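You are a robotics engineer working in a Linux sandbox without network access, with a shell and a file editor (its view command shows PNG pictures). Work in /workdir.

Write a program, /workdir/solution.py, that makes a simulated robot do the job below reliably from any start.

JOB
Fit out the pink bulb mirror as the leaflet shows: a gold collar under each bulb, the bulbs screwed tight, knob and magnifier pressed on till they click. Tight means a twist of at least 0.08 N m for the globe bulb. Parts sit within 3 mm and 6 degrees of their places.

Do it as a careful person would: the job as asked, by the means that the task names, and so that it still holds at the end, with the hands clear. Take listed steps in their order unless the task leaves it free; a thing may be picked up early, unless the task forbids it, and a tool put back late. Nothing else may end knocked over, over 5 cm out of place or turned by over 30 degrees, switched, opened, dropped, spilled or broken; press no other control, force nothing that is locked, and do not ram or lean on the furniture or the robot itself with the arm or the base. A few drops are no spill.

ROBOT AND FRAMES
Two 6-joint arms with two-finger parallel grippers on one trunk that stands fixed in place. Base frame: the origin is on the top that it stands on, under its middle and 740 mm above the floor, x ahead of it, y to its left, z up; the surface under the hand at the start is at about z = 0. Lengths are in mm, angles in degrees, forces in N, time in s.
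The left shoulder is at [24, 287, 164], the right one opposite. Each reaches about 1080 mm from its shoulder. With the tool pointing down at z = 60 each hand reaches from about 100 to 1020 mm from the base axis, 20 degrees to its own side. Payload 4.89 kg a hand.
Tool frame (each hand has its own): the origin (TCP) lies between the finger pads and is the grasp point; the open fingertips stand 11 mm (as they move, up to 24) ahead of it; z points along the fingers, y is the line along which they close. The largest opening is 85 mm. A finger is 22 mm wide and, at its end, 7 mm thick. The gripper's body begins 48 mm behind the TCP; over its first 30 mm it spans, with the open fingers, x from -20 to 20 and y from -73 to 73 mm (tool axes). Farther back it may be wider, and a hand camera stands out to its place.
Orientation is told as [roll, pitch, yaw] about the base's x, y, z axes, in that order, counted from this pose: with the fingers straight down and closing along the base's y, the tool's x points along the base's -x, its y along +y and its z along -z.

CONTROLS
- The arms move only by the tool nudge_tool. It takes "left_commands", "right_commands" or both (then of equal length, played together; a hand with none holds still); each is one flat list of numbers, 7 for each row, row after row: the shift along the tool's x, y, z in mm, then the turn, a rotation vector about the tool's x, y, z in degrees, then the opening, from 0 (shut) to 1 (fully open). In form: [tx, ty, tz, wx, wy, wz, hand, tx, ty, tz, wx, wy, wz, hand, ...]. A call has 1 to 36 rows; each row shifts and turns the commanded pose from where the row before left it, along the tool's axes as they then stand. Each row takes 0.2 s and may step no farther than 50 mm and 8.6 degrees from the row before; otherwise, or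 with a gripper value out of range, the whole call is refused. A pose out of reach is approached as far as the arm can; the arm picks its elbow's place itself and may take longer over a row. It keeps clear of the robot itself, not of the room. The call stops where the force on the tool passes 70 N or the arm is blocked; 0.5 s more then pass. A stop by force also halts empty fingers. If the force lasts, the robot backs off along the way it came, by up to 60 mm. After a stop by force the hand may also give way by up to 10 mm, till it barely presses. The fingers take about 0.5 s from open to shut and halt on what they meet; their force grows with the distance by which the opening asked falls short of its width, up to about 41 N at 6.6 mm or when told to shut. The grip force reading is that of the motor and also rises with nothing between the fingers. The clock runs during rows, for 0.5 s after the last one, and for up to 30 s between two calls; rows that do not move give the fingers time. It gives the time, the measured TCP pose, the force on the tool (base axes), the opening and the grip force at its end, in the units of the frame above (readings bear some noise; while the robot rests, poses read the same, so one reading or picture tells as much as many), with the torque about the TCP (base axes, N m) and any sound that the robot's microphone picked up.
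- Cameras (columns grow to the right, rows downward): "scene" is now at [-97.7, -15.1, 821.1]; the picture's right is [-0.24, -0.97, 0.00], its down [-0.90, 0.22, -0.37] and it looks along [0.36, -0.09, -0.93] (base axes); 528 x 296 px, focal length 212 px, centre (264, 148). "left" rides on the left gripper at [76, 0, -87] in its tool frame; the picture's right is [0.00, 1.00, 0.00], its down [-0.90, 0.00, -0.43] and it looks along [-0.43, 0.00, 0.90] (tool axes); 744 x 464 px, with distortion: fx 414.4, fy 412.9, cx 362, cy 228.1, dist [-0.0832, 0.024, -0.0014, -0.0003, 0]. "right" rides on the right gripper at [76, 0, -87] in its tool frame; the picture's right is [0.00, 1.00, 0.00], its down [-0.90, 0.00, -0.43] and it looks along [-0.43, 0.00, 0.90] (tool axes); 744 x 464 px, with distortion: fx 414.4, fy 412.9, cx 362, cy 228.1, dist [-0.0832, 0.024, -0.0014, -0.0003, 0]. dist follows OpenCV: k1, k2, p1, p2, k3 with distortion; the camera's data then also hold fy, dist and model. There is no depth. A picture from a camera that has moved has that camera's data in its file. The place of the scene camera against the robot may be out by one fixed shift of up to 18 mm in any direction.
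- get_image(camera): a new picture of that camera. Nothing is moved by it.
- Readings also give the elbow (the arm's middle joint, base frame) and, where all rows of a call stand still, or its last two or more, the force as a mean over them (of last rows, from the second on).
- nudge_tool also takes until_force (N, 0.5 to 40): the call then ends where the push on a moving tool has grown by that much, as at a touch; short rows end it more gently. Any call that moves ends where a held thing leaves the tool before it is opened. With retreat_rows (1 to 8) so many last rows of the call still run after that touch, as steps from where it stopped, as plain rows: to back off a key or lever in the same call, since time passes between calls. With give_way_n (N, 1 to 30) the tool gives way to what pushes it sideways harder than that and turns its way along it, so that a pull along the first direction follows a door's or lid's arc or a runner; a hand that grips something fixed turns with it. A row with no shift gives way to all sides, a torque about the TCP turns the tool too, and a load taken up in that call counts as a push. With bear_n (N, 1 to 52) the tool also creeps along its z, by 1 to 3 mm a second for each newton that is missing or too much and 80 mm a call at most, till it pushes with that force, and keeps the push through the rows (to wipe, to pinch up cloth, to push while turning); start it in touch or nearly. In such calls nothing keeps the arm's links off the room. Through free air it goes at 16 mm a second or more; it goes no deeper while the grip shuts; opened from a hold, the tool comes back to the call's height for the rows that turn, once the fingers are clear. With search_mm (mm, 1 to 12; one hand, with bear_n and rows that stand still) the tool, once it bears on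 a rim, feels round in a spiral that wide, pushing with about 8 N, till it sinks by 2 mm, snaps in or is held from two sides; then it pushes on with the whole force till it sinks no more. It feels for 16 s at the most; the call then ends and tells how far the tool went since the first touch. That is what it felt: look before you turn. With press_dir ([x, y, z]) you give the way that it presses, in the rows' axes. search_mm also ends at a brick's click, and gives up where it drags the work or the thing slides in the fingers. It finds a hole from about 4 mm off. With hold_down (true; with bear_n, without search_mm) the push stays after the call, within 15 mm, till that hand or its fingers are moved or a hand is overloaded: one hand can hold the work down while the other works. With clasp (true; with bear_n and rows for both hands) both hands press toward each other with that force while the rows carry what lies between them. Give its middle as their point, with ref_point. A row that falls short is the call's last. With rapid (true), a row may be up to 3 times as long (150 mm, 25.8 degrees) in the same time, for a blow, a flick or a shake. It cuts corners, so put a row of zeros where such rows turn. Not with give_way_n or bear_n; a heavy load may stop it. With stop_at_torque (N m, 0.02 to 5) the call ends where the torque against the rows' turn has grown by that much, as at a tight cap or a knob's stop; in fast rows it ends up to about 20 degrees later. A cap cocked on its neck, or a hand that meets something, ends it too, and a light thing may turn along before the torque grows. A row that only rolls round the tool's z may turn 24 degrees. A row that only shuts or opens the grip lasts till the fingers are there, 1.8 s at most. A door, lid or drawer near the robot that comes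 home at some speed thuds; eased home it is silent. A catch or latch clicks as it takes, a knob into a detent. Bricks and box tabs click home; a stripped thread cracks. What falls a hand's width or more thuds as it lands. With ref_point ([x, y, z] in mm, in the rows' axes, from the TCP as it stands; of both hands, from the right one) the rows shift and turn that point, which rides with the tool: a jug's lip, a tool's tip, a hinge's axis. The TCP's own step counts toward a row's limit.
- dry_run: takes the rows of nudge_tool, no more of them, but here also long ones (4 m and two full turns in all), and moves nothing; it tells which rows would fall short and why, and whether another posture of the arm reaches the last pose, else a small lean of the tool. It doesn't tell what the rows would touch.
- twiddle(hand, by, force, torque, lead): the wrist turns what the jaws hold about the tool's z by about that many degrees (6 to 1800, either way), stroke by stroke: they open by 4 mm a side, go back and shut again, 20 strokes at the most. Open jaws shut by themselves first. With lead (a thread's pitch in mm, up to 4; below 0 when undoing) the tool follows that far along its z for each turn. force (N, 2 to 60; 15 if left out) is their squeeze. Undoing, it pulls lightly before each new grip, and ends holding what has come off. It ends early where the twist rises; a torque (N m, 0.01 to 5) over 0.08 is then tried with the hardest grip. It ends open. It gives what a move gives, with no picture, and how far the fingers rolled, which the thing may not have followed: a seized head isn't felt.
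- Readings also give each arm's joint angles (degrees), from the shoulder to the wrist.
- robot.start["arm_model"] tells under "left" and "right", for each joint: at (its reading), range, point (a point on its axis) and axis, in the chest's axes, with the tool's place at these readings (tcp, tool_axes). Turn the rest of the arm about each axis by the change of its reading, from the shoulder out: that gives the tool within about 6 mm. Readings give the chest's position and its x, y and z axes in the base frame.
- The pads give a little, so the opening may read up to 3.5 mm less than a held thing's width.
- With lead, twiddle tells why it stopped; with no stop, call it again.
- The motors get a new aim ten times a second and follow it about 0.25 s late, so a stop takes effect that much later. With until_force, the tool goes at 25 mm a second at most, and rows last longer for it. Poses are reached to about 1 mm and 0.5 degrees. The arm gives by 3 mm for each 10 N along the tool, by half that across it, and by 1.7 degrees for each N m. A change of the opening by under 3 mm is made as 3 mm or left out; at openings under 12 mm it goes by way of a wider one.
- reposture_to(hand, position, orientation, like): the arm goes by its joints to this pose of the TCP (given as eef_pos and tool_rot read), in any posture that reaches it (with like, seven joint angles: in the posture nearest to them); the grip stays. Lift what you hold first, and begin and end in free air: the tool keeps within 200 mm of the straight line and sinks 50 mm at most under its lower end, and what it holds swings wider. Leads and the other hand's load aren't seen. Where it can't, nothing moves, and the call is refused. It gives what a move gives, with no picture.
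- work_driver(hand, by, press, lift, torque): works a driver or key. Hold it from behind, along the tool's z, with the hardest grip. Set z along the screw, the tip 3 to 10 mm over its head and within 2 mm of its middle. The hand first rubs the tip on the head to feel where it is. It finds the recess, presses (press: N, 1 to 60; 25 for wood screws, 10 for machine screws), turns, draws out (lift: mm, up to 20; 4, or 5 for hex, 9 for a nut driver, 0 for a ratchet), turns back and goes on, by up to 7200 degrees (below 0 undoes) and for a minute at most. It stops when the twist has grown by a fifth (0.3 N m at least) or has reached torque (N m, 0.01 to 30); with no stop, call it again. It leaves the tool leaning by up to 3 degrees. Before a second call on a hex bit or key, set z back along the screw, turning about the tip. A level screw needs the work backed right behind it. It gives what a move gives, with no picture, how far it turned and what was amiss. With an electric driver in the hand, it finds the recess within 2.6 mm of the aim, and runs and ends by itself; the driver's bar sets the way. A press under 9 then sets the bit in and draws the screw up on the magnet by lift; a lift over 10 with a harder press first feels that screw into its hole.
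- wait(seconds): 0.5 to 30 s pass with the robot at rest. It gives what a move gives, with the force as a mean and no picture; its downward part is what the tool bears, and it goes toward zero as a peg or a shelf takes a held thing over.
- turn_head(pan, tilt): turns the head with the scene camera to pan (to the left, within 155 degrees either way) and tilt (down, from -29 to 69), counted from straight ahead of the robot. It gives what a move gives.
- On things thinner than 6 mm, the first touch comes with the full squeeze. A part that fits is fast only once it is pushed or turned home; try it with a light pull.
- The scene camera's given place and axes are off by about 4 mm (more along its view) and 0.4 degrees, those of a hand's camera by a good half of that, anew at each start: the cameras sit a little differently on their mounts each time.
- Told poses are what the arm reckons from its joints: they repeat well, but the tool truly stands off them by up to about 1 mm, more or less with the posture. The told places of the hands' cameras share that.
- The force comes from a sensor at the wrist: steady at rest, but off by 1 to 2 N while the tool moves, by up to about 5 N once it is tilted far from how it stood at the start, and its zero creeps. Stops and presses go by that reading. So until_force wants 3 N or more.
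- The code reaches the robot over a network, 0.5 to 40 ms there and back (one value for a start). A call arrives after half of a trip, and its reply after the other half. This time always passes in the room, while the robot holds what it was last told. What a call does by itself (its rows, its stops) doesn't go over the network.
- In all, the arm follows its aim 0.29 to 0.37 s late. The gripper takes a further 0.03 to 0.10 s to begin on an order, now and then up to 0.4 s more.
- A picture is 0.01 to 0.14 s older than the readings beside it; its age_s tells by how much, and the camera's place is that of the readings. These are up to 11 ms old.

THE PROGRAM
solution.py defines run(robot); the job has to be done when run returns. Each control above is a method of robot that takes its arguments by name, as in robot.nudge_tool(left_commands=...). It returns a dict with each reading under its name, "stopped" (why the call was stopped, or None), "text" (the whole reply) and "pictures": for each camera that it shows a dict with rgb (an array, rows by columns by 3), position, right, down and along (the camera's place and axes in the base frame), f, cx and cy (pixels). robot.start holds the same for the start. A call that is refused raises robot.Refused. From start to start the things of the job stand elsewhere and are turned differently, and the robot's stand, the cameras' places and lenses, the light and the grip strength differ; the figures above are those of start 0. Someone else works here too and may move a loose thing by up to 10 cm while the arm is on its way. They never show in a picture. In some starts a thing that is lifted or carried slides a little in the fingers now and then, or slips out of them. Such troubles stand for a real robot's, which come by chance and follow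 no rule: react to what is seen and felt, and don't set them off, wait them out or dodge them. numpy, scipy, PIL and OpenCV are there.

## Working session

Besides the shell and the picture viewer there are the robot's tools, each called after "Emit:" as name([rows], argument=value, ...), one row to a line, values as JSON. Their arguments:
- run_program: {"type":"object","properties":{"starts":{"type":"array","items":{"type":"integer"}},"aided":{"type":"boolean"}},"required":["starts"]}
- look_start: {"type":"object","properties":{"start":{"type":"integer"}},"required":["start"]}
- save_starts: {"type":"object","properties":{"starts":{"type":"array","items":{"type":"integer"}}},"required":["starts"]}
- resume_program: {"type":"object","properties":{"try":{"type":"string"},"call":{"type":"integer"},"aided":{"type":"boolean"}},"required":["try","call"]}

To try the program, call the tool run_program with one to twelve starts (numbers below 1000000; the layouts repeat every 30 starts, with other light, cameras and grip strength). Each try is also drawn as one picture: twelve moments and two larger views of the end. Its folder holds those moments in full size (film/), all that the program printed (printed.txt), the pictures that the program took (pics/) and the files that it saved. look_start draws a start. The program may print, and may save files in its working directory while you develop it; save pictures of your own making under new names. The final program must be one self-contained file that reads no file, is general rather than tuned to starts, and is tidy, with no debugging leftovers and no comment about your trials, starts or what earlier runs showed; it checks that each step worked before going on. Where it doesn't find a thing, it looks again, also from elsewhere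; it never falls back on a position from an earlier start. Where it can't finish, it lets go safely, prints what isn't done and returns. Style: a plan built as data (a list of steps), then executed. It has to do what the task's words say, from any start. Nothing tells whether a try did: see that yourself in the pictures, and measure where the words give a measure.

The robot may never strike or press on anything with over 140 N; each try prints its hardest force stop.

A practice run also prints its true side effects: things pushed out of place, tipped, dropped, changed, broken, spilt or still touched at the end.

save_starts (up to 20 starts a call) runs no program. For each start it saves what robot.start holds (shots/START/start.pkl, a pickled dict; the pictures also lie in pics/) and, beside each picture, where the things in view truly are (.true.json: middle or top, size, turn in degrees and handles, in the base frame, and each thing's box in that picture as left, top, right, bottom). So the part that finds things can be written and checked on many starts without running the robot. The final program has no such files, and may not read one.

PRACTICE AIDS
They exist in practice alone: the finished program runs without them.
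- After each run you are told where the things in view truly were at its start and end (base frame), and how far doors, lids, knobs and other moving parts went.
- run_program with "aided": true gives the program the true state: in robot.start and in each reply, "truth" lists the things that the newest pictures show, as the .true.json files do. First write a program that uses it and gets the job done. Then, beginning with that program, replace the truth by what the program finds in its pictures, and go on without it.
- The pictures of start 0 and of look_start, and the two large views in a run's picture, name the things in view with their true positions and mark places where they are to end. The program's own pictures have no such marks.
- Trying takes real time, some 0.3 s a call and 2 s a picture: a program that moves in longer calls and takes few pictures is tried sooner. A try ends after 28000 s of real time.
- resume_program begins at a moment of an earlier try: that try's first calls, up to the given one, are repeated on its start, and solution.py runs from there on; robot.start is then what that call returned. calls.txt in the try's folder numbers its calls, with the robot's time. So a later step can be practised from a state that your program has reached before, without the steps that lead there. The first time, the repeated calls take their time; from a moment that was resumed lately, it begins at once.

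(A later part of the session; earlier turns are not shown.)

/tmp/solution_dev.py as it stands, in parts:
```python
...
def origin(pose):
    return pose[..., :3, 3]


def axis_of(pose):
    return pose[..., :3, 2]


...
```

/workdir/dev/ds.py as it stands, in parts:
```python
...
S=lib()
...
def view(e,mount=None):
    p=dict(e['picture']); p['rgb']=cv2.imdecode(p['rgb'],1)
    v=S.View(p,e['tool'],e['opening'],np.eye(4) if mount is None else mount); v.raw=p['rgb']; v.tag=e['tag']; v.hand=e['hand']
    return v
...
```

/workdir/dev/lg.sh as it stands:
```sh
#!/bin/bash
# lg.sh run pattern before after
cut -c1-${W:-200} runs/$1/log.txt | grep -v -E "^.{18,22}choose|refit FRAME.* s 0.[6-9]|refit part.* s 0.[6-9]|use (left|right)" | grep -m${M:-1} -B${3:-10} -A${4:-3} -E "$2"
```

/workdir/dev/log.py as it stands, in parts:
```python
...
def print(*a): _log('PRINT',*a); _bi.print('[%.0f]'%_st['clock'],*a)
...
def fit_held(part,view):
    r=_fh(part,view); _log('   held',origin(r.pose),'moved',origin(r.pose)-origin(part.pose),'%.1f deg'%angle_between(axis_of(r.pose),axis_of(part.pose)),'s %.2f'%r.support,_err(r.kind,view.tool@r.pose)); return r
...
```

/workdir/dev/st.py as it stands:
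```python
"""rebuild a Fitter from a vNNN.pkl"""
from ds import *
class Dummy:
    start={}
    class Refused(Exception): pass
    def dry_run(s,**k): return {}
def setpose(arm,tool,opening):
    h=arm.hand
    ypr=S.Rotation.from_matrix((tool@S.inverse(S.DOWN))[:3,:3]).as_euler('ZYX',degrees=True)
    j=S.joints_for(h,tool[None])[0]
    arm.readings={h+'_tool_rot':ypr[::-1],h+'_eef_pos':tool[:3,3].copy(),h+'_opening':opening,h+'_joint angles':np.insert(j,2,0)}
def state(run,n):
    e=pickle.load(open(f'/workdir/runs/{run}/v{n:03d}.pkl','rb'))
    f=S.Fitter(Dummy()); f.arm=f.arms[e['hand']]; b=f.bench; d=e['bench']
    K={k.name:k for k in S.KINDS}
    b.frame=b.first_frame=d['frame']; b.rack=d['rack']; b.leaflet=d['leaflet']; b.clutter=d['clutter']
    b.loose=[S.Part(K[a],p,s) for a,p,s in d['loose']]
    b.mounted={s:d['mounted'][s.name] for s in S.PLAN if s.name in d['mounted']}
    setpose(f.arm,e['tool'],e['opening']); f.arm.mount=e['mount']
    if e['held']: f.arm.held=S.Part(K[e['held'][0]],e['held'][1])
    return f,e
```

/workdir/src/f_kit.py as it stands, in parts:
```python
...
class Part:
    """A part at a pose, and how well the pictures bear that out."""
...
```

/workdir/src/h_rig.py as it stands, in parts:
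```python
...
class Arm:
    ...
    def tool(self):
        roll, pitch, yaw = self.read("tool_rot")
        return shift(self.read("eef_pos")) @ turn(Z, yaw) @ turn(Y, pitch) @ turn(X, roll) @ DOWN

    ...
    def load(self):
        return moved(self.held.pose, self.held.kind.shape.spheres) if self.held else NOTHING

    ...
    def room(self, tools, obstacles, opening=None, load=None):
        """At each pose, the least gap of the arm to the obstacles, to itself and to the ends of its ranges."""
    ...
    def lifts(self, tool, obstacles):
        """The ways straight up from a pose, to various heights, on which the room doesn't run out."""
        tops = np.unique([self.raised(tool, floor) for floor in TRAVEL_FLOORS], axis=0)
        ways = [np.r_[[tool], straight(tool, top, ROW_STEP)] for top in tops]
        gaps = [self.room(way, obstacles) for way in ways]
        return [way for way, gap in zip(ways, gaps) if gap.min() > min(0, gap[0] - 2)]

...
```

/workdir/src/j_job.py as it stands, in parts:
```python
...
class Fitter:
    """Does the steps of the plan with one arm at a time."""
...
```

Emit:
run_program(starts=[28,34,38,39,40,41,42,43,44,45,46,47], aided=true)

```text
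start 28: the program ran to its end; ended at 437 s after 271 calls; force stops 0; side effects: none; picture: runs/021_start28/film.png
truly, at the start (base frame, mm): mirror frame middle [330.0, -75.0, 26.0], turned -90.0 degrees; bulb collar middle [338.0, 147.0, 7.0], turned -11.0 degrees; bulb collar middle [449.0, 205.0, 7.0], turned -46.0 degrees; bulb collar middle [506.0, 337.0, 7.0], turned 176.0 degrees; bulb collar middle [328.0, 241.0, 7.0], turned -180.0 degrees; bulb collar middle [569.0, 182.0, 7.0], turned 9.0 degrees; globe bulb middle [124.0, -123.0, 17.0], turned 127.0 degrees; globe bulb middle [381.0, -436.0, 17.0], turned 24.0 degrees; globe bulb middle [205.0, -430.0, 17.0], turned 37.0 degrees; globe bulb middle [28.0, -163.0, 17.0], turned 96.0 degrees; globe bulb middle [627.0, -376.0, 17.0], turned -79.0 degrees; dimmer knob middle [499.0, 57.0, 10.0], turned -98.0 degrees; round magnifier middle [458.0, 129.0, 7.0], turned 9.0 degrees; mirror leaflet middle [634.0, -85.0, 133.0], turned -90.0 degrees; grommet cover middle [417.0, 375.0, 7.0], turned -90.0 degrees; bulb rack middle [355.0, -320.0, 15.0], turned -90.0 degrees
truly, at the end (base frame, mm): mirror frame middle [330.0, -75.0, 26.0], turned -90.0 degrees; bulb collar middle [284.0, -193.0, 35.0], turned -1.0 degrees; bulb collar middle [432.0, -75.0, 35.0], turned 124.0 degrees; bulb collar middle [391.0, -193.0, 35.0], turned 80.0 degrees; globe bulb middle [124.0, -123.0, 17.0], turned 127.0 degrees; globe bulb middle [381.0, -436.0, 17.0], turned 24.0 degrees; globe bulb middle [205.0, -430.0, 17.0], turned 37.0 degrees; globe bulb middle [28.0, -163.0, 17.0], turned 96.0 degrees; globe bulb middle [627.0, -376.0, 17.0], turned -79.0 degrees; dimmer knob middle [226.0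, -137.0, 41.0], turned -118.0 degrees; bulb rack middle [355.0, -320.0, 15.0], turned -90.0 degrees; knob box middle [185.0, -805.0, 18.0], turned -4.0 degrees; mirror leaflet middle [634.0, -85.0, 133.0], turned -90.0 degrees
[420] bulb 1: the left hand finds no clear way
[424] bulb 1: the left hand gets no look at the bulb
[427] bulb 1: the left hand gets no look at the bulb
[430] bulb 1: the left hand finds no clear way
[432] bulb 1: the left hand finds no clear way
[433] bulb 1: the left hand finds no clear way
[434] bulb 1: the left hand finds no clear way
[436] bulb 1: the left hand finds no clear way
[437] bulb 1: given up
[437] Not done: bulb 1, bulb 2, bulb 3, bulb 4, bulb 5

start 34: the program ran to its end; ended at 1189 s after 474 calls; force stops 0; side effects: none; picture: runs/021_start34/film.png
truly, at the start (base frame, mm): mirror frame middle [280.0, -25.0, 26.0], turned -90.0 degrees; bulb collar middle [42.0, 206.0, 7.0], turned -114.0 degrees; bulb collar middle [124.0, 227.0, 7.0], turned 48.0 degrees; bulb collar middle [231.0, 316.0, 7.0], turned -92.0 degrees; bulb collar middle [231.0, 191.0, 7.0], turned -51.0 degrees; bulb collar middle [396.0, 196.0, 7.0], turned 169.0 degrees; globe bulb middle [109.0, -260.0, 17.0], turned -154.0 degrees; globe bulb middle [510.0, -343.0, 17.0], turned -47.0 degrees; globe bulb middle [94.0, -79.0, 17.0], turned -31.0 degrees; globe bulb middle [285.0, -370.0, 17.0], turned -166.0 degrees; globe bulb middle [178.0, -367.0, 17.0], turned 49.0 degrees; dimmer knob middle [455.0, 283.0, 10.0], turned 102.0 degrees; round magnifier middle [319.0, 192.0, 7.0], turned 175.0 degrees; mirror leaflet middle [557.0, -1.0, 133.0], turned -88.0 degrees; bulb rack middle [305.0, -270.0, 15.0], turned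 -90.0 degrees
truly, at the end (base frame, mm): mirror frame middle [278.0, -26.0, 26.0], turned -90.0 degrees; bulb collar middle [338.0, -145.0, 35.0], turned -115.0 degrees; bulb collar middle [340.0, 91.0, 35.0], turned 47.0 degrees; bulb collar middle [234.0, 93.0, 35.0], turned -91.0 degrees; bulb collar middle [233.0, -145.0, 35.0], turned -51.0 degrees; bulb collar middle [380.0, -27.0, 35.0], turned 128.0 degrees; globe bulb middle [338.0, -145.0, 68.0], turned 114.0 degrees; globe bulb middle [380.0, -27.0, 68.0], turned -57.0 degrees; globe bulb middle [233.0, -144.0, 68.0], turned -174.0 degrees; globe bulb middle [339.0, 91.0, 68.0], turned -80.0 degrees; globe bulb middle [234.0, 92.0, 68.0], turned -117.0 degrees; dimmer knob middle [174.0, -88.0, 41.0], turned 91.0 degrees; round magnifier middle [177.0, 29.0, 38.0], turned -177.0 degrees; mirror leaflet middle [557.0, -1.0, 133.0], turned -88.0 degrees; grommet cover middle [367.0, 425.0, 7.0], turned -90.0 degrees; cable grommet middle [387.0, 505.0, 10.0], turned -90.0 degrees
[1189] The mirror is fitted out.

start 38: the program ran to its end; ended at 1209 s after 491 calls; force stops 0; side effects: none; picture: runs/021_start38/film.png
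truly, at the start (base frame, mm): mirror frame middle [223.0, 2.0, 26.0], turned 175.0 degrees; bulb collar middle [235.0, 388.0, 7.0], turned 98.0 degrees; bulb collar middle [578.0, 346.0, 7.0], turned 136.0 degrees; bulb collar middle [73.0, 197.0, 7.0], turned -177.0 degrees; bulb collar middle [400.0, 201.0, 7.0], turned -62.0 degrees; bulb collar middle [173.0, 228.0, 7.0], turned -140.0 degrees; globe bulb middle [109.0, -230.0, 17.0], turned 25.0 degrees; globe bulb middle [303.0, -355.0, 17.0], turned -138.0 degrees; globe bulb middle [198.0, -358.0, 17.0], turned -128.0 degrees; globe bulb middle [344.0, -278.0, 17.0], turned 175.0 degrees; globe bulb middle [461.0, -324.0, 17.0], turned -145.0 degrees; dimmer knob middle [427.0, 386.0, 10.0], turned -105.0 degrees; round magnifier middle [465.0, 295.0, 7.0], turned -104.0 degrees; mirror leaflet middle [574.0, 25.0, 133.0], turned -90.0 degrees; bulb rack middle [305.0, -220.0, 15.0], turned -90.0 degrees
truly, at the end (base frame, mm): mirror frame middle [240.0, -8.0, 26.0], turned 177.0 degrees; bulb collar middle [360.0, 31.0, 35.0], turned 55.0 degrees; bulb collar middle [119.0, -61.0, 35.0], turned 91.0 degrees; bulb collar middle [354.0, -74.0, 35.0], turned -173.0 degrees; bulb collar middle [234.0, -110.0, 35.0], turned -105.0 degrees; bulb collar middle [125.0, 43.0, 35.0], turned -104.0 degrees; globe bulb middle [124.0, 44.0, 68.0], turned -119.0 degrees; globe bulb middle [119.0, -61.0, 68.0], turned -45.0 degrees; globe bulb middle [235.0, -109.0, 68.0], turned -64.0 degrees; globe bulb middle [355.0, -74.0, 68.0], turned -89.0 degrees; globe bulb middle [360.0, 31.0, 68.0], turned -52.0 degrees; dimmer knob middle [184.0, 100.0, 41.0], turned -43.0 degrees; round magnifier middle [300.0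, 91.0, 38.0], turned -115.0 degrees; bulb rack middle [305.0, -220.0, 15.0], turned -90.0 degrees; mirror leaflet middle [574.0, 25.0, 133.0], turned -90.0 degrees
[432] magnifier: the magnifier isn't seen where it was
[1209] The mirror is fitted out.

start 39: the program ran to its end; ended at 1123 s after 477 calls; force stops 0; side effects: none; picture: runs/021_start39/film.png
truly, at the start (base frame, mm): mirror frame middle [330.0, -75.0, 26.0], turned -90.0 degrees; bulb collar middle [388.0, 282.0, 7.0], turned -8.0 degrees; bulb collar middle [459.0, 232.0, 7.0], turned 85.0 degrees; bulb collar middle [338.0, 159.0, 7.0], turned -8.0 degrees; bulb collar middle [280.0, 245.0, 7.0], turned 85.0 degrees; bulb collar middle [541.0, 228.0, 7.0], turned 101.0 degrees; globe bulb middle [276.0, -433.0, 17.0], turned 163.0 degrees; globe bulb middle [480.0, -423.0, 17.0], turned -67.0 degrees; globe bulb middle [115.0, -165.0, 17.0], turned -91.0 degrees; globe bulb middle [348.0, -255.0, 17.0], turned -168.0 degrees; globe bulb middle [496.0, -273.0, 17.0], turned -1.0 degrees; dimmer knob middle [456.0, 118.0, 10.0], turned -78.0 degrees; round magnifier middle [128.0, 101.0, 7.0], turned -81.0 degrees; mirror leaflet middle [624.0, -75.0, 133.0], turned -90.0 degrees; bulb rack middle [355.0, -320.0, 15.0], turned -90.0 degrees; grommet cover middle [417.0, 375.0, 7.0], turned -90.0 degrees
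truly, at the end (base frame, mm): mirror frame middle [328.0, -75.0, 26.0], turned -90.0 degrees; bulb collar middle [431.0, -74.0, 35.0], turned -79.0 degrees; bulb collar middle [284.0, -193.0, 35.0], turned 76.0 degrees; bulb collar middle [388.0, 44.0, 35.0], turned -18.0 degrees; bulb collar middle [282.0, 43.0, 35.0], turned 85.0 degrees; bulb collar middle [389.0, -192.0, 35.0], turned 41.0 degrees; globe bulb middle [284.0, -193.0, 68.0], turned -59.0 degrees; globe bulb middle [430.0, -74.0, 68.0], turned -77.0 degrees; globe bulb middle [388.0, 43.0, 68.0], turned 43.0 degrees; globe bulb middle [283.0, 43.0, 68.0], turned -48.0 degrees; globe bulb middle [389.0, -193.0, 68.0], turned -79.0 degrees; dimmer knob middle [225.0, -137.0, 41.0], turned -128.0 degrees; round magnifier middle [226.0, -20.0, 38.0], turned -61.0 degrees; bulb rack middle [355.0, -320.0, 15.0], turned -90.0 degrees; mirror leaflet middle [624.0, -75.0, 133.0], turned -90.0 degrees
[99] collar 1: the collar isn't seen where it was
[1124] The mirror is fitted out.

start 40: the program ran to its end; ended at 1179 s after 482 calls; force stops 0; side effects: none; picture: runs/021_start40/film.png
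truly, at the start (base frame, mm): mirror frame middle [241.0, 34.0, 26.0], turned 168.0 degrees; bulb collar middle [259.0, 277.0, 7.0], turned -96.0 degrees; bulb collar middle [405.0, 336.0, 7.0], turned 39.0 degrees; bulb collar middle [597.0, 338.0, 7.0], turned -93.0 degrees; bulb collar middle [129.0, 242.0, 7.0], turned 74.0 degrees; bulb collar middle [497.0, 375.0, 7.0], turned -110.0 degrees; globe bulb middle [476.0, -147.0, 17.0], turned -79.0 degrees; globe bulb middle [239.0, -220.0, 46.0], turned -18.0 degrees; globe bulb middle [124.0, -209.0, 17.0], turned 170.0 degrees; globe bulb middle [416.0, -300.0, 17.0], turned 180.0 degrees; globe bulb middle [290.0, -349.0, 17.0], turned -98.0 degrees; dimmer knob middle [274.0, 384.0, 10.0], turned 15.0 degrees; round magnifier middle [471.0, 200.0, 7.0], turned -61.0 degrees; mirror leaflet middle [624.0, 25.0, 133.0], turned -90.0 degrees; bulb rack middle [355.0, -220.0, 15.0], turned -90.0 degrees; grommet cover middle [417.0, 475.0, 7.0], turned -90.0 degrees
truly, at the end (base frame, mm): mirror frame middle [260.0, 34.0, 26.0], turned 166.0 degrees; bulb collar middle [156.0, 105.0, 35.0], turned -141.0 degrees; bulb collar middle [130.0, 4.0, 35.0], turned 5.0 degrees; bulb collar middle [360.0, -53.0, 35.0], turned -136.0 degrees; bulb collar middle [386.0, 49.0, 35.0], turned 50.0 degrees; bulb collar middle [235.0, -66.0, 35.0], turned -165.0 degrees; globe bulb middle [360.0, -53.0, 68.0], turned -87.0 degrees; globe bulb middle [235.0, -65.0, 68.0], turned -22.0 degrees; globe bulb middle [156.0, 106.0, 68.0], turned -129.0 degrees; globe bulb middle [385.0, 49.0, 68.0], turned -105.0 degrees; globe bulb middle [131.0, 4.0, 68.0], turned -4.0 degrees; dimmer knob middle [225.0, 149.0, 41.0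], turned -19.0 degrees; round magnifier middle [338.0, 119.0, 38.0], turned -65.0 degrees; bulb rack middle [355.0, -220.0, 15.0], turned -90.0 degrees; mirror leaflet middle [624.0, 25.0, 133.0], turned -90.0 degrees
[1179] The mirror is fitted out.

start 41: the program ran to its end; ended at 1151 s after 473 calls; force stops 0; side effects: none; picture: runs/021_start41/film.png
truly, at the start (base frame, mm): mirror frame middle [364.0, 38.0, 26.0], turned -95.0 degrees; bulb collar middle [45.0, 232.0, 7.0], turned 18.0 degrees; bulb collar middle [380.0, 255.0, 7.0], turned 98.0 degrees; bulb collar middle [141.0, 140.0, 7.0], turned -73.0 degrees; bulb collar middle [431.0, 362.0, 7.0], turned -100.0 degrees; bulb collar middle [302.0, 292.0, 7.0], turned -5.0 degrees; globe bulb middle [304.0, -173.0, 46.0], turned -67.0 degrees; globe bulb middle [422.0, -342.0, 17.0], turned -100.0 degrees; globe bulb middle [207.0, -304.0, 17.0], turned 62.0 degrees; globe bulb middle [385.0, -212.0, 46.0], turned -92.0 degrees; globe bulb middle [521.0, -288.0, 17.0], turned -73.0 degrees; dimmer knob middle [331.0, 368.0, 10.0], turned 19.0 degrees; round magnifier middle [568.0, 297.0, 7.0], turned -114.0 degrees; mirror leaflet middle [624.0, 25.0, 133.0], turned -90.0 degrees; grommet cover middle [417.0, 475.0, 7.0], turned -90.0 degrees; bulb rack middle [327.0, -211.0, 15.0], turned -92.0 degrees
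truly, at the end (base frame, mm): mirror frame middle [362.0, 37.0, 26.0], turned -95.0 degrees; bulb collar middle [327.0, 159.0, 35.0], turned -7.0 degrees; bulb collar middle [463.0, 29.0, 35.0], turned 71.0 degrees; bulb collar middle [307.0, -76.0, 35.0], turned -97.0 degrees; bulb collar middle [412.0, -85.0, 35.0], turned 164.0 degrees; bulb collar middle [431.0, 150.0, 35.0], turned -46.0 degrees; globe bulb middle [412.0, -85.0, 68.0], turned -63.0 degrees; globe bulb middle [307.0, -77.0, 68.0], turned -33.0 degrees; globe bulb middle [326.0, 159.0, 68.0], turned -83.0 degrees; globe bulb middle [463.0, 29.0, 68.0], turned -55.0 degrees; globe bulb middle [431.0, 150.0, 68.0], turned -46.0 degrees; dimmer knob middle [253.0, -16.0, 41.0], turned 24.0 degrees; round magnifier middle [264.0, 100.0, 38.0], turned -79.0 degrees; mirror leaflet middle [624.0, 25.0, 133.0], turned -90.0 degrees; grommet cover middle [417.0, 475.0, 7.0], turned -90.0 degrees
[1151] The mirror is fitted out.

start 42: the program ran to its end; ended at 1180 s after 481 calls; force stops 0; side effects: none; picture: runs/021_start42/film.png
truly, at the start (base frame, mm): mirror frame middle [219.0, -50.0, 26.0], turned 176.0 degrees; bulb collar middle [347.0, 223.0, 7.0], turned -83.0 degrees; bulb collar middle [430.0, 185.0, 7.0], turned 138.0 degrees; bulb collar middle [272.0, 248.0, 7.0], turned -118.0 degrees; bulb collar middle [326.0, 342.0, 7.0], turned -90.0 degrees; bulb collar middle [412.0, 340.0, 7.0], turned 100.0 degrees; globe bulb middle [189.0, -270.0, 46.0], turned -90.0 degrees; globe bulb middle [346.0, -381.0, 17.0], turned 7.0 degrees; globe bulb middle [305.0, -270.0, 46.0], turned -90.0 degrees; globe bulb middle [467.0, -292.0, 17.0], turned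 -82.0 degrees; dimmer knob middle [203.0, 268.0, 10.0], turned -139.0 degrees; round magnifier middle [521.0, 300.0, 7.0], turned 110.0 degrees; mirror leaflet middle [574.0, -25.0, 133.0], turned -90.0 degrees; bulb rack middle [305.0, -270.0, 15.0], turned -90.0 degrees; grommet cover middle [367.0, 425.0, 7.0], turned -90.0 degrees
truly, at the end (base frame, mm): mirror frame middle [222.0, -48.0, 26.0], turned 175.0 degrees; bulb collar middle [213.0, -150.0, 35.0], turned -118.0 degrees; bulb collar middle [335.0, -118.0, 35.0], turned -94.0 degrees; bulb collar middle [343.0, -13.0, 35.0], turned 68.0 degrees; globe bulb middle [99.0, -98.0, 68.0], turned -112.0 degrees; globe bulb middle [335.0, -117.0, 68.0], turned -26.0 degrees; globe bulb middle [214.0, -150.0, 68.0], turned -65.0 degrees; globe bulb middle [343.0, -12.0, 68.0], turned 14.0 degrees; globe bulb middle [108.0, 6.0, 68.0], turned -10.0 degrees; dimmer knob middle [168.0, 61.0, 41.0], turned -175.0 degrees; round magnifier middle [285.0, 49.0, 38.0], turned 76.0 degrees; grommet cover middle [367.0, 425.0, 7.0], turned -90.0 degrees; mirror leaflet middle [574.0, -25.0, 133.0], turned -90.0 degrees; cable grommet middle [387.0, 505.0, 10.0], turned -90.0 degrees
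[298] collar 5: the collar isn't seen where it was
[1180] The mirror is fitted out.

start 43: the program ran to its end; ended at 1177 s after 484 calls; force stops 0; side effects: none; picture: runs/021_start43/film.png
truly, at the start (base frame, mm): mirror frame middle [335.0, -33.0, 26.0], turned -88.0 degrees; bulb collar middle [339.0, 193.0, 7.0], turned 147.0 degrees; bulb collar middle [431.0, 173.0, 7.0], turned 13.0 degrees; bulb collar middle [334.0, 284.0, 7.0], turned 57.0 degrees; bulb collar middle [212.0, 299.0, 7.0], turned -114.0 degrees; bulb collar middle [121.0, 65.0, 7.0], turned -114.0 degrees; globe bulb middle [301.0, -335.0, 18.0], turned -20.0 degrees; globe bulb middle [337.0, -212.0, 30.0], turned 46.0 degrees; globe bulb middle [482.0, -344.0, 17.0], turned -31.0 degrees; globe bulb middle [68.0, -148.0, 17.0], turned -4.0 degrees; globe bulb middle [379.0, -398.0, 17.0], turned -36.0 degrees; dimmer knob middle [631.0, 269.0, 10.0], turned -137.0 degrees; round magnifier middle [525.0, 383.0, 7.0], turned 82.0 degrees; mirror leaflet middle [625.0, -15.0, 133.0], turned -92.0 degrees; grommet cover middle [417.0, 425.0, 7.0], turned -90.0 degrees; bulb rack middle [355.0, -270.0, 15.0], turned -90.0 degrees
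truly, at the end (base frame, mm): mirror frame middle [332.0, -32.0, 26.0], turned -88.0 degrees; bulb collar middle [389.0, 88.0, 35.0], turned 107.0 degrees; bulb collar middle [397.0, -148.0, 35.0], turned -45.0 degrees; bulb collar middle [434.0, -28.0, 35.0], turned 9.0 degrees; bulb collar middle [284.0, 85.0, 35.0], turned -115.0 degrees; bulb collar middle [292.0, -151.0, 35.0], turned -112.0 degrees; globe bulb middle [283.0, 85.0, 68.0], turned 179.0 degrees; globe bulb middle [434.0, -28.0, 68.0], turned 20.0 degrees; globe bulb middle [388.0, 88.0, 68.0], turned -28.0 degrees; globe bulb middle [291.0, -151.0, 68.0], turned 156.0 degrees; globe bulb middle [396.0, -148.0, 68.0], turned 21.0 degrees; dimmer knob middle [231.0, -97.0, 41.0], turned 164.0 degrees; round magnifier middle [228.0, 20.0, 38.0], turned 44.0 degrees; grommet cover middle [417.0, 425.0, 7.0], turned -90.0 degrees; mirror leaflet middle [625.0, -15.0, 133.0], turned -92.0 degrees
[303] collar 5: the collar isn't seen where it was
[1177] The mirror is fitted out.

start 44: the program ran to its end; ended at 1226 s after 512 calls; force stops 0; side effects: none; picture: runs/021_start44/film.png
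truly, at the start (base frame, mm): mirror frame middle [239.0, -83.0, 26.0], turned 177.0 degrees; bulb collar middle [412.0, 126.0, 7.0], turned -58.0 degrees; bulb collar middle [610.0, 171.0, 7.0], turned 170.0 degrees; bulb collar middle [474.0, -167.0, 7.0], turned 6.0 degrees; bulb collar middle [415.0, 220.0, 7.0], turned -75.0 degrees; bulb collar middle [275.0, 238.0, 7.0], turned -122.0 degrees; globe bulb middle [317.0, -271.0, 17.0], turned 163.0 degrees; globe bulb middle [481.0, -25.0, 17.0], turned 34.0 degrees; globe bulb middle [374.0, -431.0, 17.0], turned -11.0 degrees; dimmer knob middle [343.0, 143.0, 10.0], turned -118.0 degrees; round magnifier middle [229.0, 110.0, 7.0], turned -2.0 degrees; mirror leaflet middle [625.0, -98.0, 133.0], turned -91.0 degrees; bulb rack middle [355.0, -320.0, 15.0], turned -90.0 degrees
truly, at the end (base frame, mm): mirror frame middle [246.0, -83.0, 26.0], turned 177.0 degrees; bulb collar middle [240.0, -185.0, 35.0], turned -122.0 degrees; bulb collar middle [130.0, -33.0, 35.0], turned -113.0 degrees; bulb collar middle [361.0, -149.0, 35.0], turned 3.0 degrees; bulb collar middle [125.0, -138.0, 35.0], turned -158.0 degrees; bulb collar middle [366.0, -44.0, 35.0], turned -154.0 degrees; globe bulb middle [365.0, -44.0, 68.0], turned 88.0 degrees; globe bulb middle [125.0, -138.0, 68.0], turned -20.0 degrees; globe bulb middle [130.0, -33.0, 68.0], turned 7.0 degrees; globe bulb middle [361.0, -149.0, 68.0], turned 25.0 degrees; globe bulb middle [241.0, -185.0, 68.0], turned -39.0 degrees; dimmer knob middle [188.0, 23.0, 41.0], turned -131.0 degrees; round magnifier middle [305.0, 16.0, 38.0], turned -5.0 degrees; nylon roller middle [352.0, 340.0, 4.0], turned -90.0 degrees; grommet cover middle [417.0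, 375.0, 7.0], turned -90.0 degrees; nylon roller middle [352.0, 395.0, 4.0], turned -90.0 degrees
[1226] The mirror is fitted out.

start 45: the program ran to its end; ended at 1155 s after 493 calls; force stops 0; side effects: none; picture: runs/021_start45/film.png
truly, at the start (base frame, mm): mirror frame middle [284.0, 14.0, 26.0], turned -4.0 degrees; bulb collar middle [283.0, 246.0, 7.0], turned 30.0 degrees; bulb collar middle [364.0, 276.0, 7.0], turned -10.0 degrees; bulb collar middle [389.0, 371.0, 7.0], turned -116.0 degrees; bulb collar middle [497.0, 395.0, 7.0], turned -149.0 degrees; bulb collar middle [433.0, 259.0, 7.0], turned 88.0 degrees; globe bulb middle [132.0, -288.0, 17.0], turned -119.0 degrees; globe bulb middle [297.0, -220.0, 46.0], turned -90.0 degrees; globe bulb middle [430.0, -165.0, 17.0], turned 153.0 degrees; globe bulb middle [393.0, -316.0, 17.0], turned -136.0 degrees; globe bulb middle [237.0, -334.0, 17.0], turned -68.0 degrees; dimmer knob middle [156.0, 301.0, 10.0], turned -37.0 degrees; round magnifier middle [525.0, 270.0, 7.0], turned 114.0 degrees; mirror leaflet middle [614.0, -32.0, 133.0], turned -90.0 degrees; bulb rack middle [355.0, -220.0, 15.0], turned -90.0 degrees; grommet cover middle [417.0, 475.0, 7.0], turned -90.0 degrees
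truly, at the end (base frame, mm): mirror frame middle [283.0, 13.0, 26.0], turned -5.0 degrees; bulb collar middle [162.0, -22.0, 35.0], turned 16.0 degrees; bulb collar middle [406.0, 63.0, 35.0], turned -55.0 degrees; bulb collar middle [171.0, 81.0, 35.0], turned -150.0 degrees; bulb collar middle [397.0, -42.0, 35.0], turned 154.0 degrees; bulb collar middle [292.0, 114.0, 35.0], turned 55.0 degrees; globe bulb middle [146.0, -363.0, 17.0], turned -171.0 degrees; globe bulb middle [292.0, 114.0, 68.0], turned -111.0 degrees; globe bulb middle [397.0, -42.0, 68.0], turned -31.0 degrees; globe bulb middle [171.0, 82.0, 68.0], turned -35.0 degrees; globe bulb middle [406.0, 63.0, 68.0], turned -151.0 degrees; dimmer knob middle [337.0, -96.0, 41.0], turned -81.0 degrees; round magnifier middle [220.0, -85.0, 38.0], turned 73.0 degrees; bulb rack middle [355.0, -220.0, 15.0], turned -90.0 degrees; mirror leaflet middle [614.0, -32.0, 133.0], turned -90.0 degrees
[1133] bulb 5: the right hand gets no look at the bulb
[1138] bulb 5: the right hand gets no look at the bulb
[1140] bulb 5: the right hand gets no look at the bulb
[1142] bulb 5: the right hand gets no look at the bulb
[1144] bulb 5: the right hand gets no look at the bulb
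[1146] bulb 5: the right hand gets no look at the bulb
[1148] bulb 5: the right hand gets no look at the bulb
[1150] bulb 5: the right hand gets no look at the bulb
[1151] bulb 5: given up
[1154] Not done: bulb 5

start 46: the program ran to its end; ended at 1138 s after 474 calls; force stops 0; side effects: none; picture: runs/021_start46/film.png
truly, at the start (base frame, mm): mirror frame middle [247.0, -70.0, 26.0], turned 82.0 degrees; bulb collar middle [146.0, 151.0, 7.0], turned -147.0 degrees; bulb collar middle [570.0, 187.0, 7.0], turned 56.0 degrees; bulb collar middle [339.0, 278.0, 7.0], turned -33.0 degrees; bulb collar middle [163.0, 251.0, 7.0], turned 137.0 degrees; bulb collar middle [472.0, 299.0, 7.0], turned -141.0 degrees; globe bulb middle [469.0, -129.0, 17.0], turned -80.0 degrees; globe bulb middle [461.0, -240.0, 17.0], turned -117.0 degrees; globe bulb middle [405.0, -432.0, 17.0], turned 4.0 degrees; globe bulb middle [267.0, -423.0, 17.0], turned -8.0 degrees; dimmer knob middle [462.0, 227.0, 10.0], turned 11.0 degrees; round magnifier middle [273.0, 146.0, 7.0], turned -173.0 degrees; mirror leaflet middle [630.0, -90.0, 133.0], turned -91.0 degrees; bulb rack middle [355.0, -320.0, 15.0], turned -90.0 degrees
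truly, at the end (base frame, mm): mirror frame middle [245.0, -71.0, 26.0], turned 82.0 degrees; bulb collar middle [171.0, -181.0, 35.0], turned -145.0 degrees; bulb collar middle [305.0, 39.0, 35.0], turned 18.0 degrees; bulb collar middle [144.0, -57.0, 35.0], turned -120.0 degrees; bulb collar middle [274.0, -194.0, 35.0], turned 149.0 degrees; bulb collar middle [202.0, 53.0, 35.0], turned -168.0 degrees; globe bulb middle [144.0, -58.0, 68.0], turned -85.0 degrees; globe bulb middle [306.0, 40.0, 68.0], turned -29.0 degrees; globe bulb middle [201.0, 54.0, 68.0], turned -32.0 degrees; globe bulb middle [170.0, -180.0, 68.0], turned -21.0 degrees; globe bulb middle [275.0, -194.0, 68.0], turned -77.0 degrees; dimmer knob middle [357.0, -24.0, 41.0], turned 33.0 degrees; round magnifier middle [339.0, -139.0, 38.0], turned 159.0 degrees; bulb rack middle [355.0, -320.0, 15.0], turned -90.0 degrees; mirror leaflet middle [630.0, -90.0, 133.0], turned -91.0 degrees
[1138] The mirror is fitted out.

start 47: the program ran to its end; ended at 1205 s after 502 calls; force stops 0; side effects: none; picture: runs/021_start47/film.png
truly, at the start (base frame, mm): mirror frame middle [343.0, -72.0, 26.0], turned -89.0 degrees; bulb collar middle [189.0, 238.0, 7.0], turned -148.0 degrees; bulb collar middle [340.0, 150.0, 7.0], turned -106.0 degrees; bulb collar middle [307.0, 287.0, 7.0], turned 9.0 degrees; bulb collar middle [222.0, 133.0, 7.0], turned 144.0 degrees; bulb collar middle [454.0, 171.0, 7.0], turned 130.0 degrees; globe bulb middle [99.0, -165.0, 17.0], turned -150.0 degrees; globe bulb middle [595.0, -319.0, 17.0], turned 19.0 degrees; globe bulb middle [279.0, -433.0, 17.0], turned -60.0 degrees; globe bulb middle [478.0, -272.0, 17.0], turned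 22.0 degrees; globe bulb middle [464.0, -408.0, 17.0], turned 119.0 degrees; dimmer knob middle [527.0, 207.0, 10.0], turned -77.0 degrees; round magnifier middle [437.0, 263.0, 7.0], turned -100.0 degrees; mirror leaflet middle [622.0, -63.0, 133.0], turned -89.0 degrees; bulb rack middle [355.0, -320.0, 15.0], turned -90.0 degrees; grommet cover middle [417.0, 375.0, 7.0], turned -90.0 degrees
truly, at the end (base frame, mm): mirror frame middle [342.0, -72.0, 26.0], turned -89.0 degrees; bulb collar middle [299.0, -191.0, 35.0], turned -66.0 degrees; bulb collar middle [405.0, -189.0, 35.0], turned 175.0 degrees; bulb collar middle [294.0, 45.0, 35.0], turned -1.0 degrees; bulb collar middle [400.0, 48.0, 35.0], turned 126.0 degrees; bulb collar middle [444.0, -70.0, 35.0], turned 111.0 degrees; globe bulb middle [444.0, -70.0, 68.0], turned 172.0 degrees; globe bulb middle [295.0, 45.0, 68.0], turned -39.0 degrees; globe bulb middle [405.0, -189.0, 68.0], turned 23.0 degrees; globe bulb middle [300.0, -191.0, 68.0], turned 170.0 degrees; globe bulb middle [400.0, 47.0, 68.0], turned -90.0 degrees; dimmer knob middle [239.0, -136.0, 41.0], turned -125.0 degrees; round magnifier middle [239.0, -19.0, 38.0], turned -129.0 degrees; bulb rack middle [355.0, -320.0, 15.0], turned -90.0 degrees; mirror leaflet middle [622.0, -63.0, 133.0], turned -89.0 degrees
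[1205] The mirror is fitted out.
```

```bash
cd /workdir; W=330 dev/lg.sh 021_start28 "PRINT" 14 8; echo; W=330 dev/lg.sh 021_start45 "PRINT" 14 6; ls runs/021_start28/u* runs/021_start45/u* | head -30
```

```text
[ 237  381.4 p48]    nudge_tool left {'until_force': 10} [227.6, -19.2, 66.4] F [0.1, 0.1, 0.7] op 51.6  
[ 238  383.2 p48]    nudge_tool left {'until_force': 5} [228.0, -19.5, 59.4] F [-0.8, 0.7, -0.6] op 51.6 stopped in row 7 (left hand): the force on the too 
[ 239  388.8 p48]    nudge_tool left {'bear_n': 10, 'search_mm': 5} [227.7, -19.0, 55.2] F [-0.5, -0.4, 2.3] op 51.6 stopped in row 12 (left hand): it sank and bears a {'the left tool went since the first touch': [-0.5, 0.6, 0.1]}
[ 245  394.9 p49] confirm magnifier v49 39.0
[ 245  394.9 p49]  -> confirm  h 32.2 err [-0.2  0.9  0.2] tilt 0/0 cpu 0.1
[ 247  399.4 p49]    nudge_tool left {'until_force': 10} [227.7, -18.9, 74.7] F [-0.2, 0.3, 0.1] op 0.0  
[ 248  402.5 p49]    nudge_tool left {'bear_n': 32} [227.8, -19.1, 68.4] F [-5.5, 7.2, 31.7] op 0.0  {'heard': 'snap'}
[ 253  407.9 p50] confirm magnifier v50 33.5
[ 253  407.9 p50]  -> confirm  h 31.1 err [-0.1  1.1  0.1] tilt 0/0 cpu 0.1
[ 253  407.9 p50] inspect bulb@[ 372. -448.   23.]/0.86
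[ 259  418.0 p52]  -> inspect bulb@[ 372. -449.   22.]/0.81 err [-0.5  0.6 -0.1] tilt 72/72 cpu 0.7
[ 259  418.0 p52] take bulb@[ 372. -449.   22.]/0.81 (by_the_globe 7 4)
[ 261  419.8 p52]    dry row 29, 30, 32, 33 (row 29: the arm would meet the robot's body; short by 36.0 mm and 6.0 degrees; no clear posture reaches the last pose from here; it does with the tool
[ 261  419.8 p52]    unreachable u1
[ 261  419.8 p52] PRINT bulb 1: the left hand finds no clear way
[ 261  419.8 p52] back_off
[ 264  424.3 p52] inspect bulb@[ 125. -138.   23.]/0.85
[ 264  424.3 p52]    unreachable u2
[ 264  424.3 p52]    unreachable u3
[ 264  424.3 p52]    unreachable u4
[ 264  424.3 p52] PRINT bulb 1: the left hand gets no look at the bulb
[ 264  424.3 p52] back_off
[ 265  427.2 p52] inspect bulb@[  21. -176.   22.]/0.78

[ 458 1082.5 p93] take bulb@[ 147. -281.   22.]/0.77 (by_the_globe 7 4)
[ 463 1093.1 p94]    nudge_tool right {'until_force': 10} [153.6, -278.0, 59.9] F [-0.3, 5.1, 2.5] op 59.1  
[ 464 1097.2 p94]    nudge_tool right {'until_force': 5} [154.7, -279.2, 29.6] F [0.0, 4.8, 2.9] op 59.1  
[ 466 1100.3 p94]  -> take  op 44.4 axis [-5.8 -0.  -8.1] cpu 0.6
[ 466 1100.3 p94] set_on bulb 5
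[ 469 1106.2 p95]    held [ 2.4 -1.2  5.1] moved [ 2.3 -2.1 -5. ] 31.9 deg s 0.75 err [ 2.  -1.3  1.4] tilt 32/31
[ 469 1106.2 p95] lay_down
[ 472 1117.1 p95]    nudge_tool right {'until_force': 5} [129.9, -249.8, 36.0] F [-3.5, 1.9, 3.7] op 43.2 stopped in row 12 (right hand): the force on the t 
[ 475 1121.0 p95] inspect bulb@[ 127. -255.   36.]/1.00
[ 481 1133.2 p97]  -> inspect  GONE cpu 0.8
[ 481 1133.2 p97] inspect bulb@[ 748. -150.   23.]/0.44
[ 481 1133.2 p97]    unreachable u1
[ 481 1133.2 p97]    unreachable u2
[ 481 1133.2 p97]    unreachable u3
[ 481 1133.2 p97] PRINT bulb 5: the right hand gets no look at the bulb
[ 481 1133.2 p97] back_off
[ 484 1137.9 p97] inspect bulb@[ 748. -150.   23.]/0.44
[ 484 1137.9 p97]    unreachable u4
[ 484 1137.9 p97]    unreachable u5
[ 484 1137.9 p97]    unreachable u6
[ 484 1137.9 p97] PRINT bulb 5: the right hand gets no look at the bulb
runs/021_start28/u001.pkl
runs/021_start28/u002.pkl
runs/021_start28/u003.pkl
runs/021_start28/u004.pkl
runs/021_start28/u005.pkl
runs/021_start28/u006.pkl
runs/021_start28/u007.pkl
runs/021_start28/u008.pkl
runs/021_start28/u009.pkl
runs/021_start28/u010.pkl
runs/021_start28/u011.pkl
runs/021_start28/u012.pkl
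runs/021_start28/u013.pkl
runs/021_start45/u001.pkl
runs/021_start45/u002.pkl
runs/021_start45/u003.pkl
runs/021_start45/u004.pkl
runs/021_start45/u005.pkl
runs/021_start45/u006.pkl
runs/021_start45/u007.pkl
runs/021_start45/u008.pkl
runs/021_start45/u009.pkl
runs/021_start45/u010.pkl
runs/021_start45/u011.pkl
runs/021_start45/u012.pkl
runs/021_start45/u013.pkl
runs/021_start45/u014.pkl
runs/021_start45/u015.pkl
runs/021_start45/u016.pkl
runs/021_start45/u017.pkl
```

```bash
cd /workdir/dev; cat > u1.py <<'P'
from st import *
def ustate(run,n):
    e=pickle.load(open(f'/workdir/runs/{run}/u{n:03d}.pkl','rb'))
    f=S.Fitter(Dummy()); f.arm=f.arms[e['hand']]; b=f.bench; d=e['bench']
    K={k.name:k for k in S.KINDS}
    b.frame=b.first_frame=d['frame']; b.rack=d['rack']; b.leaflet=d['leaflet']; b.clutter=d['clutter']
    b.loose=[S.Part(K[a],p,s) for a,p,s in d['loose']]
    b.mounted={s:d['mounted'][s.name] for s in S.PLAN if s.name in d['mounted']}
    setpose(f.arm,e['tool'],e['opening']); f.arm.mount=e['mount']
    if e['held']: f.arm.held=S.Part(K[e['held'][0]],e['held'][1])
    return f,e
if __name__=='__main__':
    for n in(1,2,5,8,13):
        f,e=ustate('021_start28',n); a=f.arm
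        print(n,S.origin(a.tool),S.axis_of(a.tool),a.joints,a.room(a.tool[None],f.obstacles),[ (len(w),S.origin(w[-1])[2].round()) for w in a.lifts(a.tool,f.obstacles)])
    f,e=state('021_start45',95); print(e['held'][1])
    h=S.fit_held(f.arm.held,view(e,e['mount'])); print(h.pose)
P
OMP_NUM_THREADS=1 python3 u1.py; cd ..;  sed -n 258,272p runs/021_start28/calls.txt; tail -32 runs/021_start28/log.txt | cut -c1-150 | grep -v unreach | head -20
```

```text
1 [ 380.5 -441.2  116.7] [-0.15 -0.16 -0.98] [ 57.95  69.19  16.    88.16  77.75 103.28] [30.] [(2, np.float64(117.0))]
2 [ 379.5 -439.9  161. ] [-0.15 -0.16 -0.98] [nan nan nan nan nan nan] [-inf] []
5 [ 379.5 -439.9  161. ] [-0.15 -0.16 -0.98] [nan nan nan nan nan nan] [-inf] []
8 [ 379.5 -439.9  161. ] [-0.15 -0.16 -0.98] [nan nan nan nan nan nan] [-inf] []
13 [ 379.5 -439.9  161. ] [-0.15 -0.16 -0.98] [nan nan nan nan nan nan] [-inf] []
[[-0.7  -0.41 -0.58  0.17]
 [-0.5   0.86 -0.    0.9 ]
 [ 0.51  0.29 -0.81 10.16]
 [ 0.    0.    0.    1.  ]]
[[-0.9  -0.43 -0.09  2.45]
 [-0.44  0.89  0.16 -1.24]
 [ 0.01  0.18 -0.98  5.12]
 [ 0.    0.    0.    1.  ]]
258 418.0 s nudge_tool
259 418.1 s get_image
260 419.8 s nudge_tool
261 420.0 s dry_run
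262 421.3 s nudge_tool
263 422.9 s nudge_tool
264 424.3 s nudge_tool
265 427.2 s nudge_tool
266 430.1 s nudge_tool
267 431.5 s nudge_tool
268 432.9 s nudge_tool
269 434.3 s nudge_tool
270 435.7 s nudge_tool
271 437.0 s nudge_tool
[ 266  430.1 p52] use right
[ 266  430.1 p52] PRINT bulb 1: the left hand finds no clear way
[ 266  430.1 p52] back_off
[ 267  431.5 p52] choose bulb 1 None
[ 267  431.5 p52]  -> choose (bulb@[ 125. -138.   23.]/0.85 right (by_the_globe 7 4))  cpu 0.1
[ 267  431.5 p52] use right
[ 267  431.5 p52] PRINT bulb 1: the left hand finds no clear way
[ 267  431.5 p52] back_off
[ 268  432.9 p52] choose bulb 1 None
[ 268  432.9 p52]  -> choose (bulb@[ 125. -138.   23.]/0.85 right (by_the_globe 7 4))  cpu 0.1
[ 268  432.9 p52] use right
[ 268  432.9 p52] PRINT bulb 1: the left hand finds no clear way
[ 268  432.9 p52] back_off
[ 269  434.3 p52] choose bulb 1 None
[ 269  434.3 p52]  -> choose (bulb@[ 125. -138.   23.]/0.85 right (by_the_globe 7 4))  cpu 0.1
[ 269  434.3 p52] use right
[ 269  434.3 p52] PRINT bulb 1: the left hand finds no clear way
[ 269  434.3 p52] back_off
[ 270  435.7 p52] choose bulb 1 None
[ 270  435.7 p52]  -> choose (bulb@[ 125. -138.   23.]/0.85 right (by_the_globe 7 4))  cpu 0.1
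```

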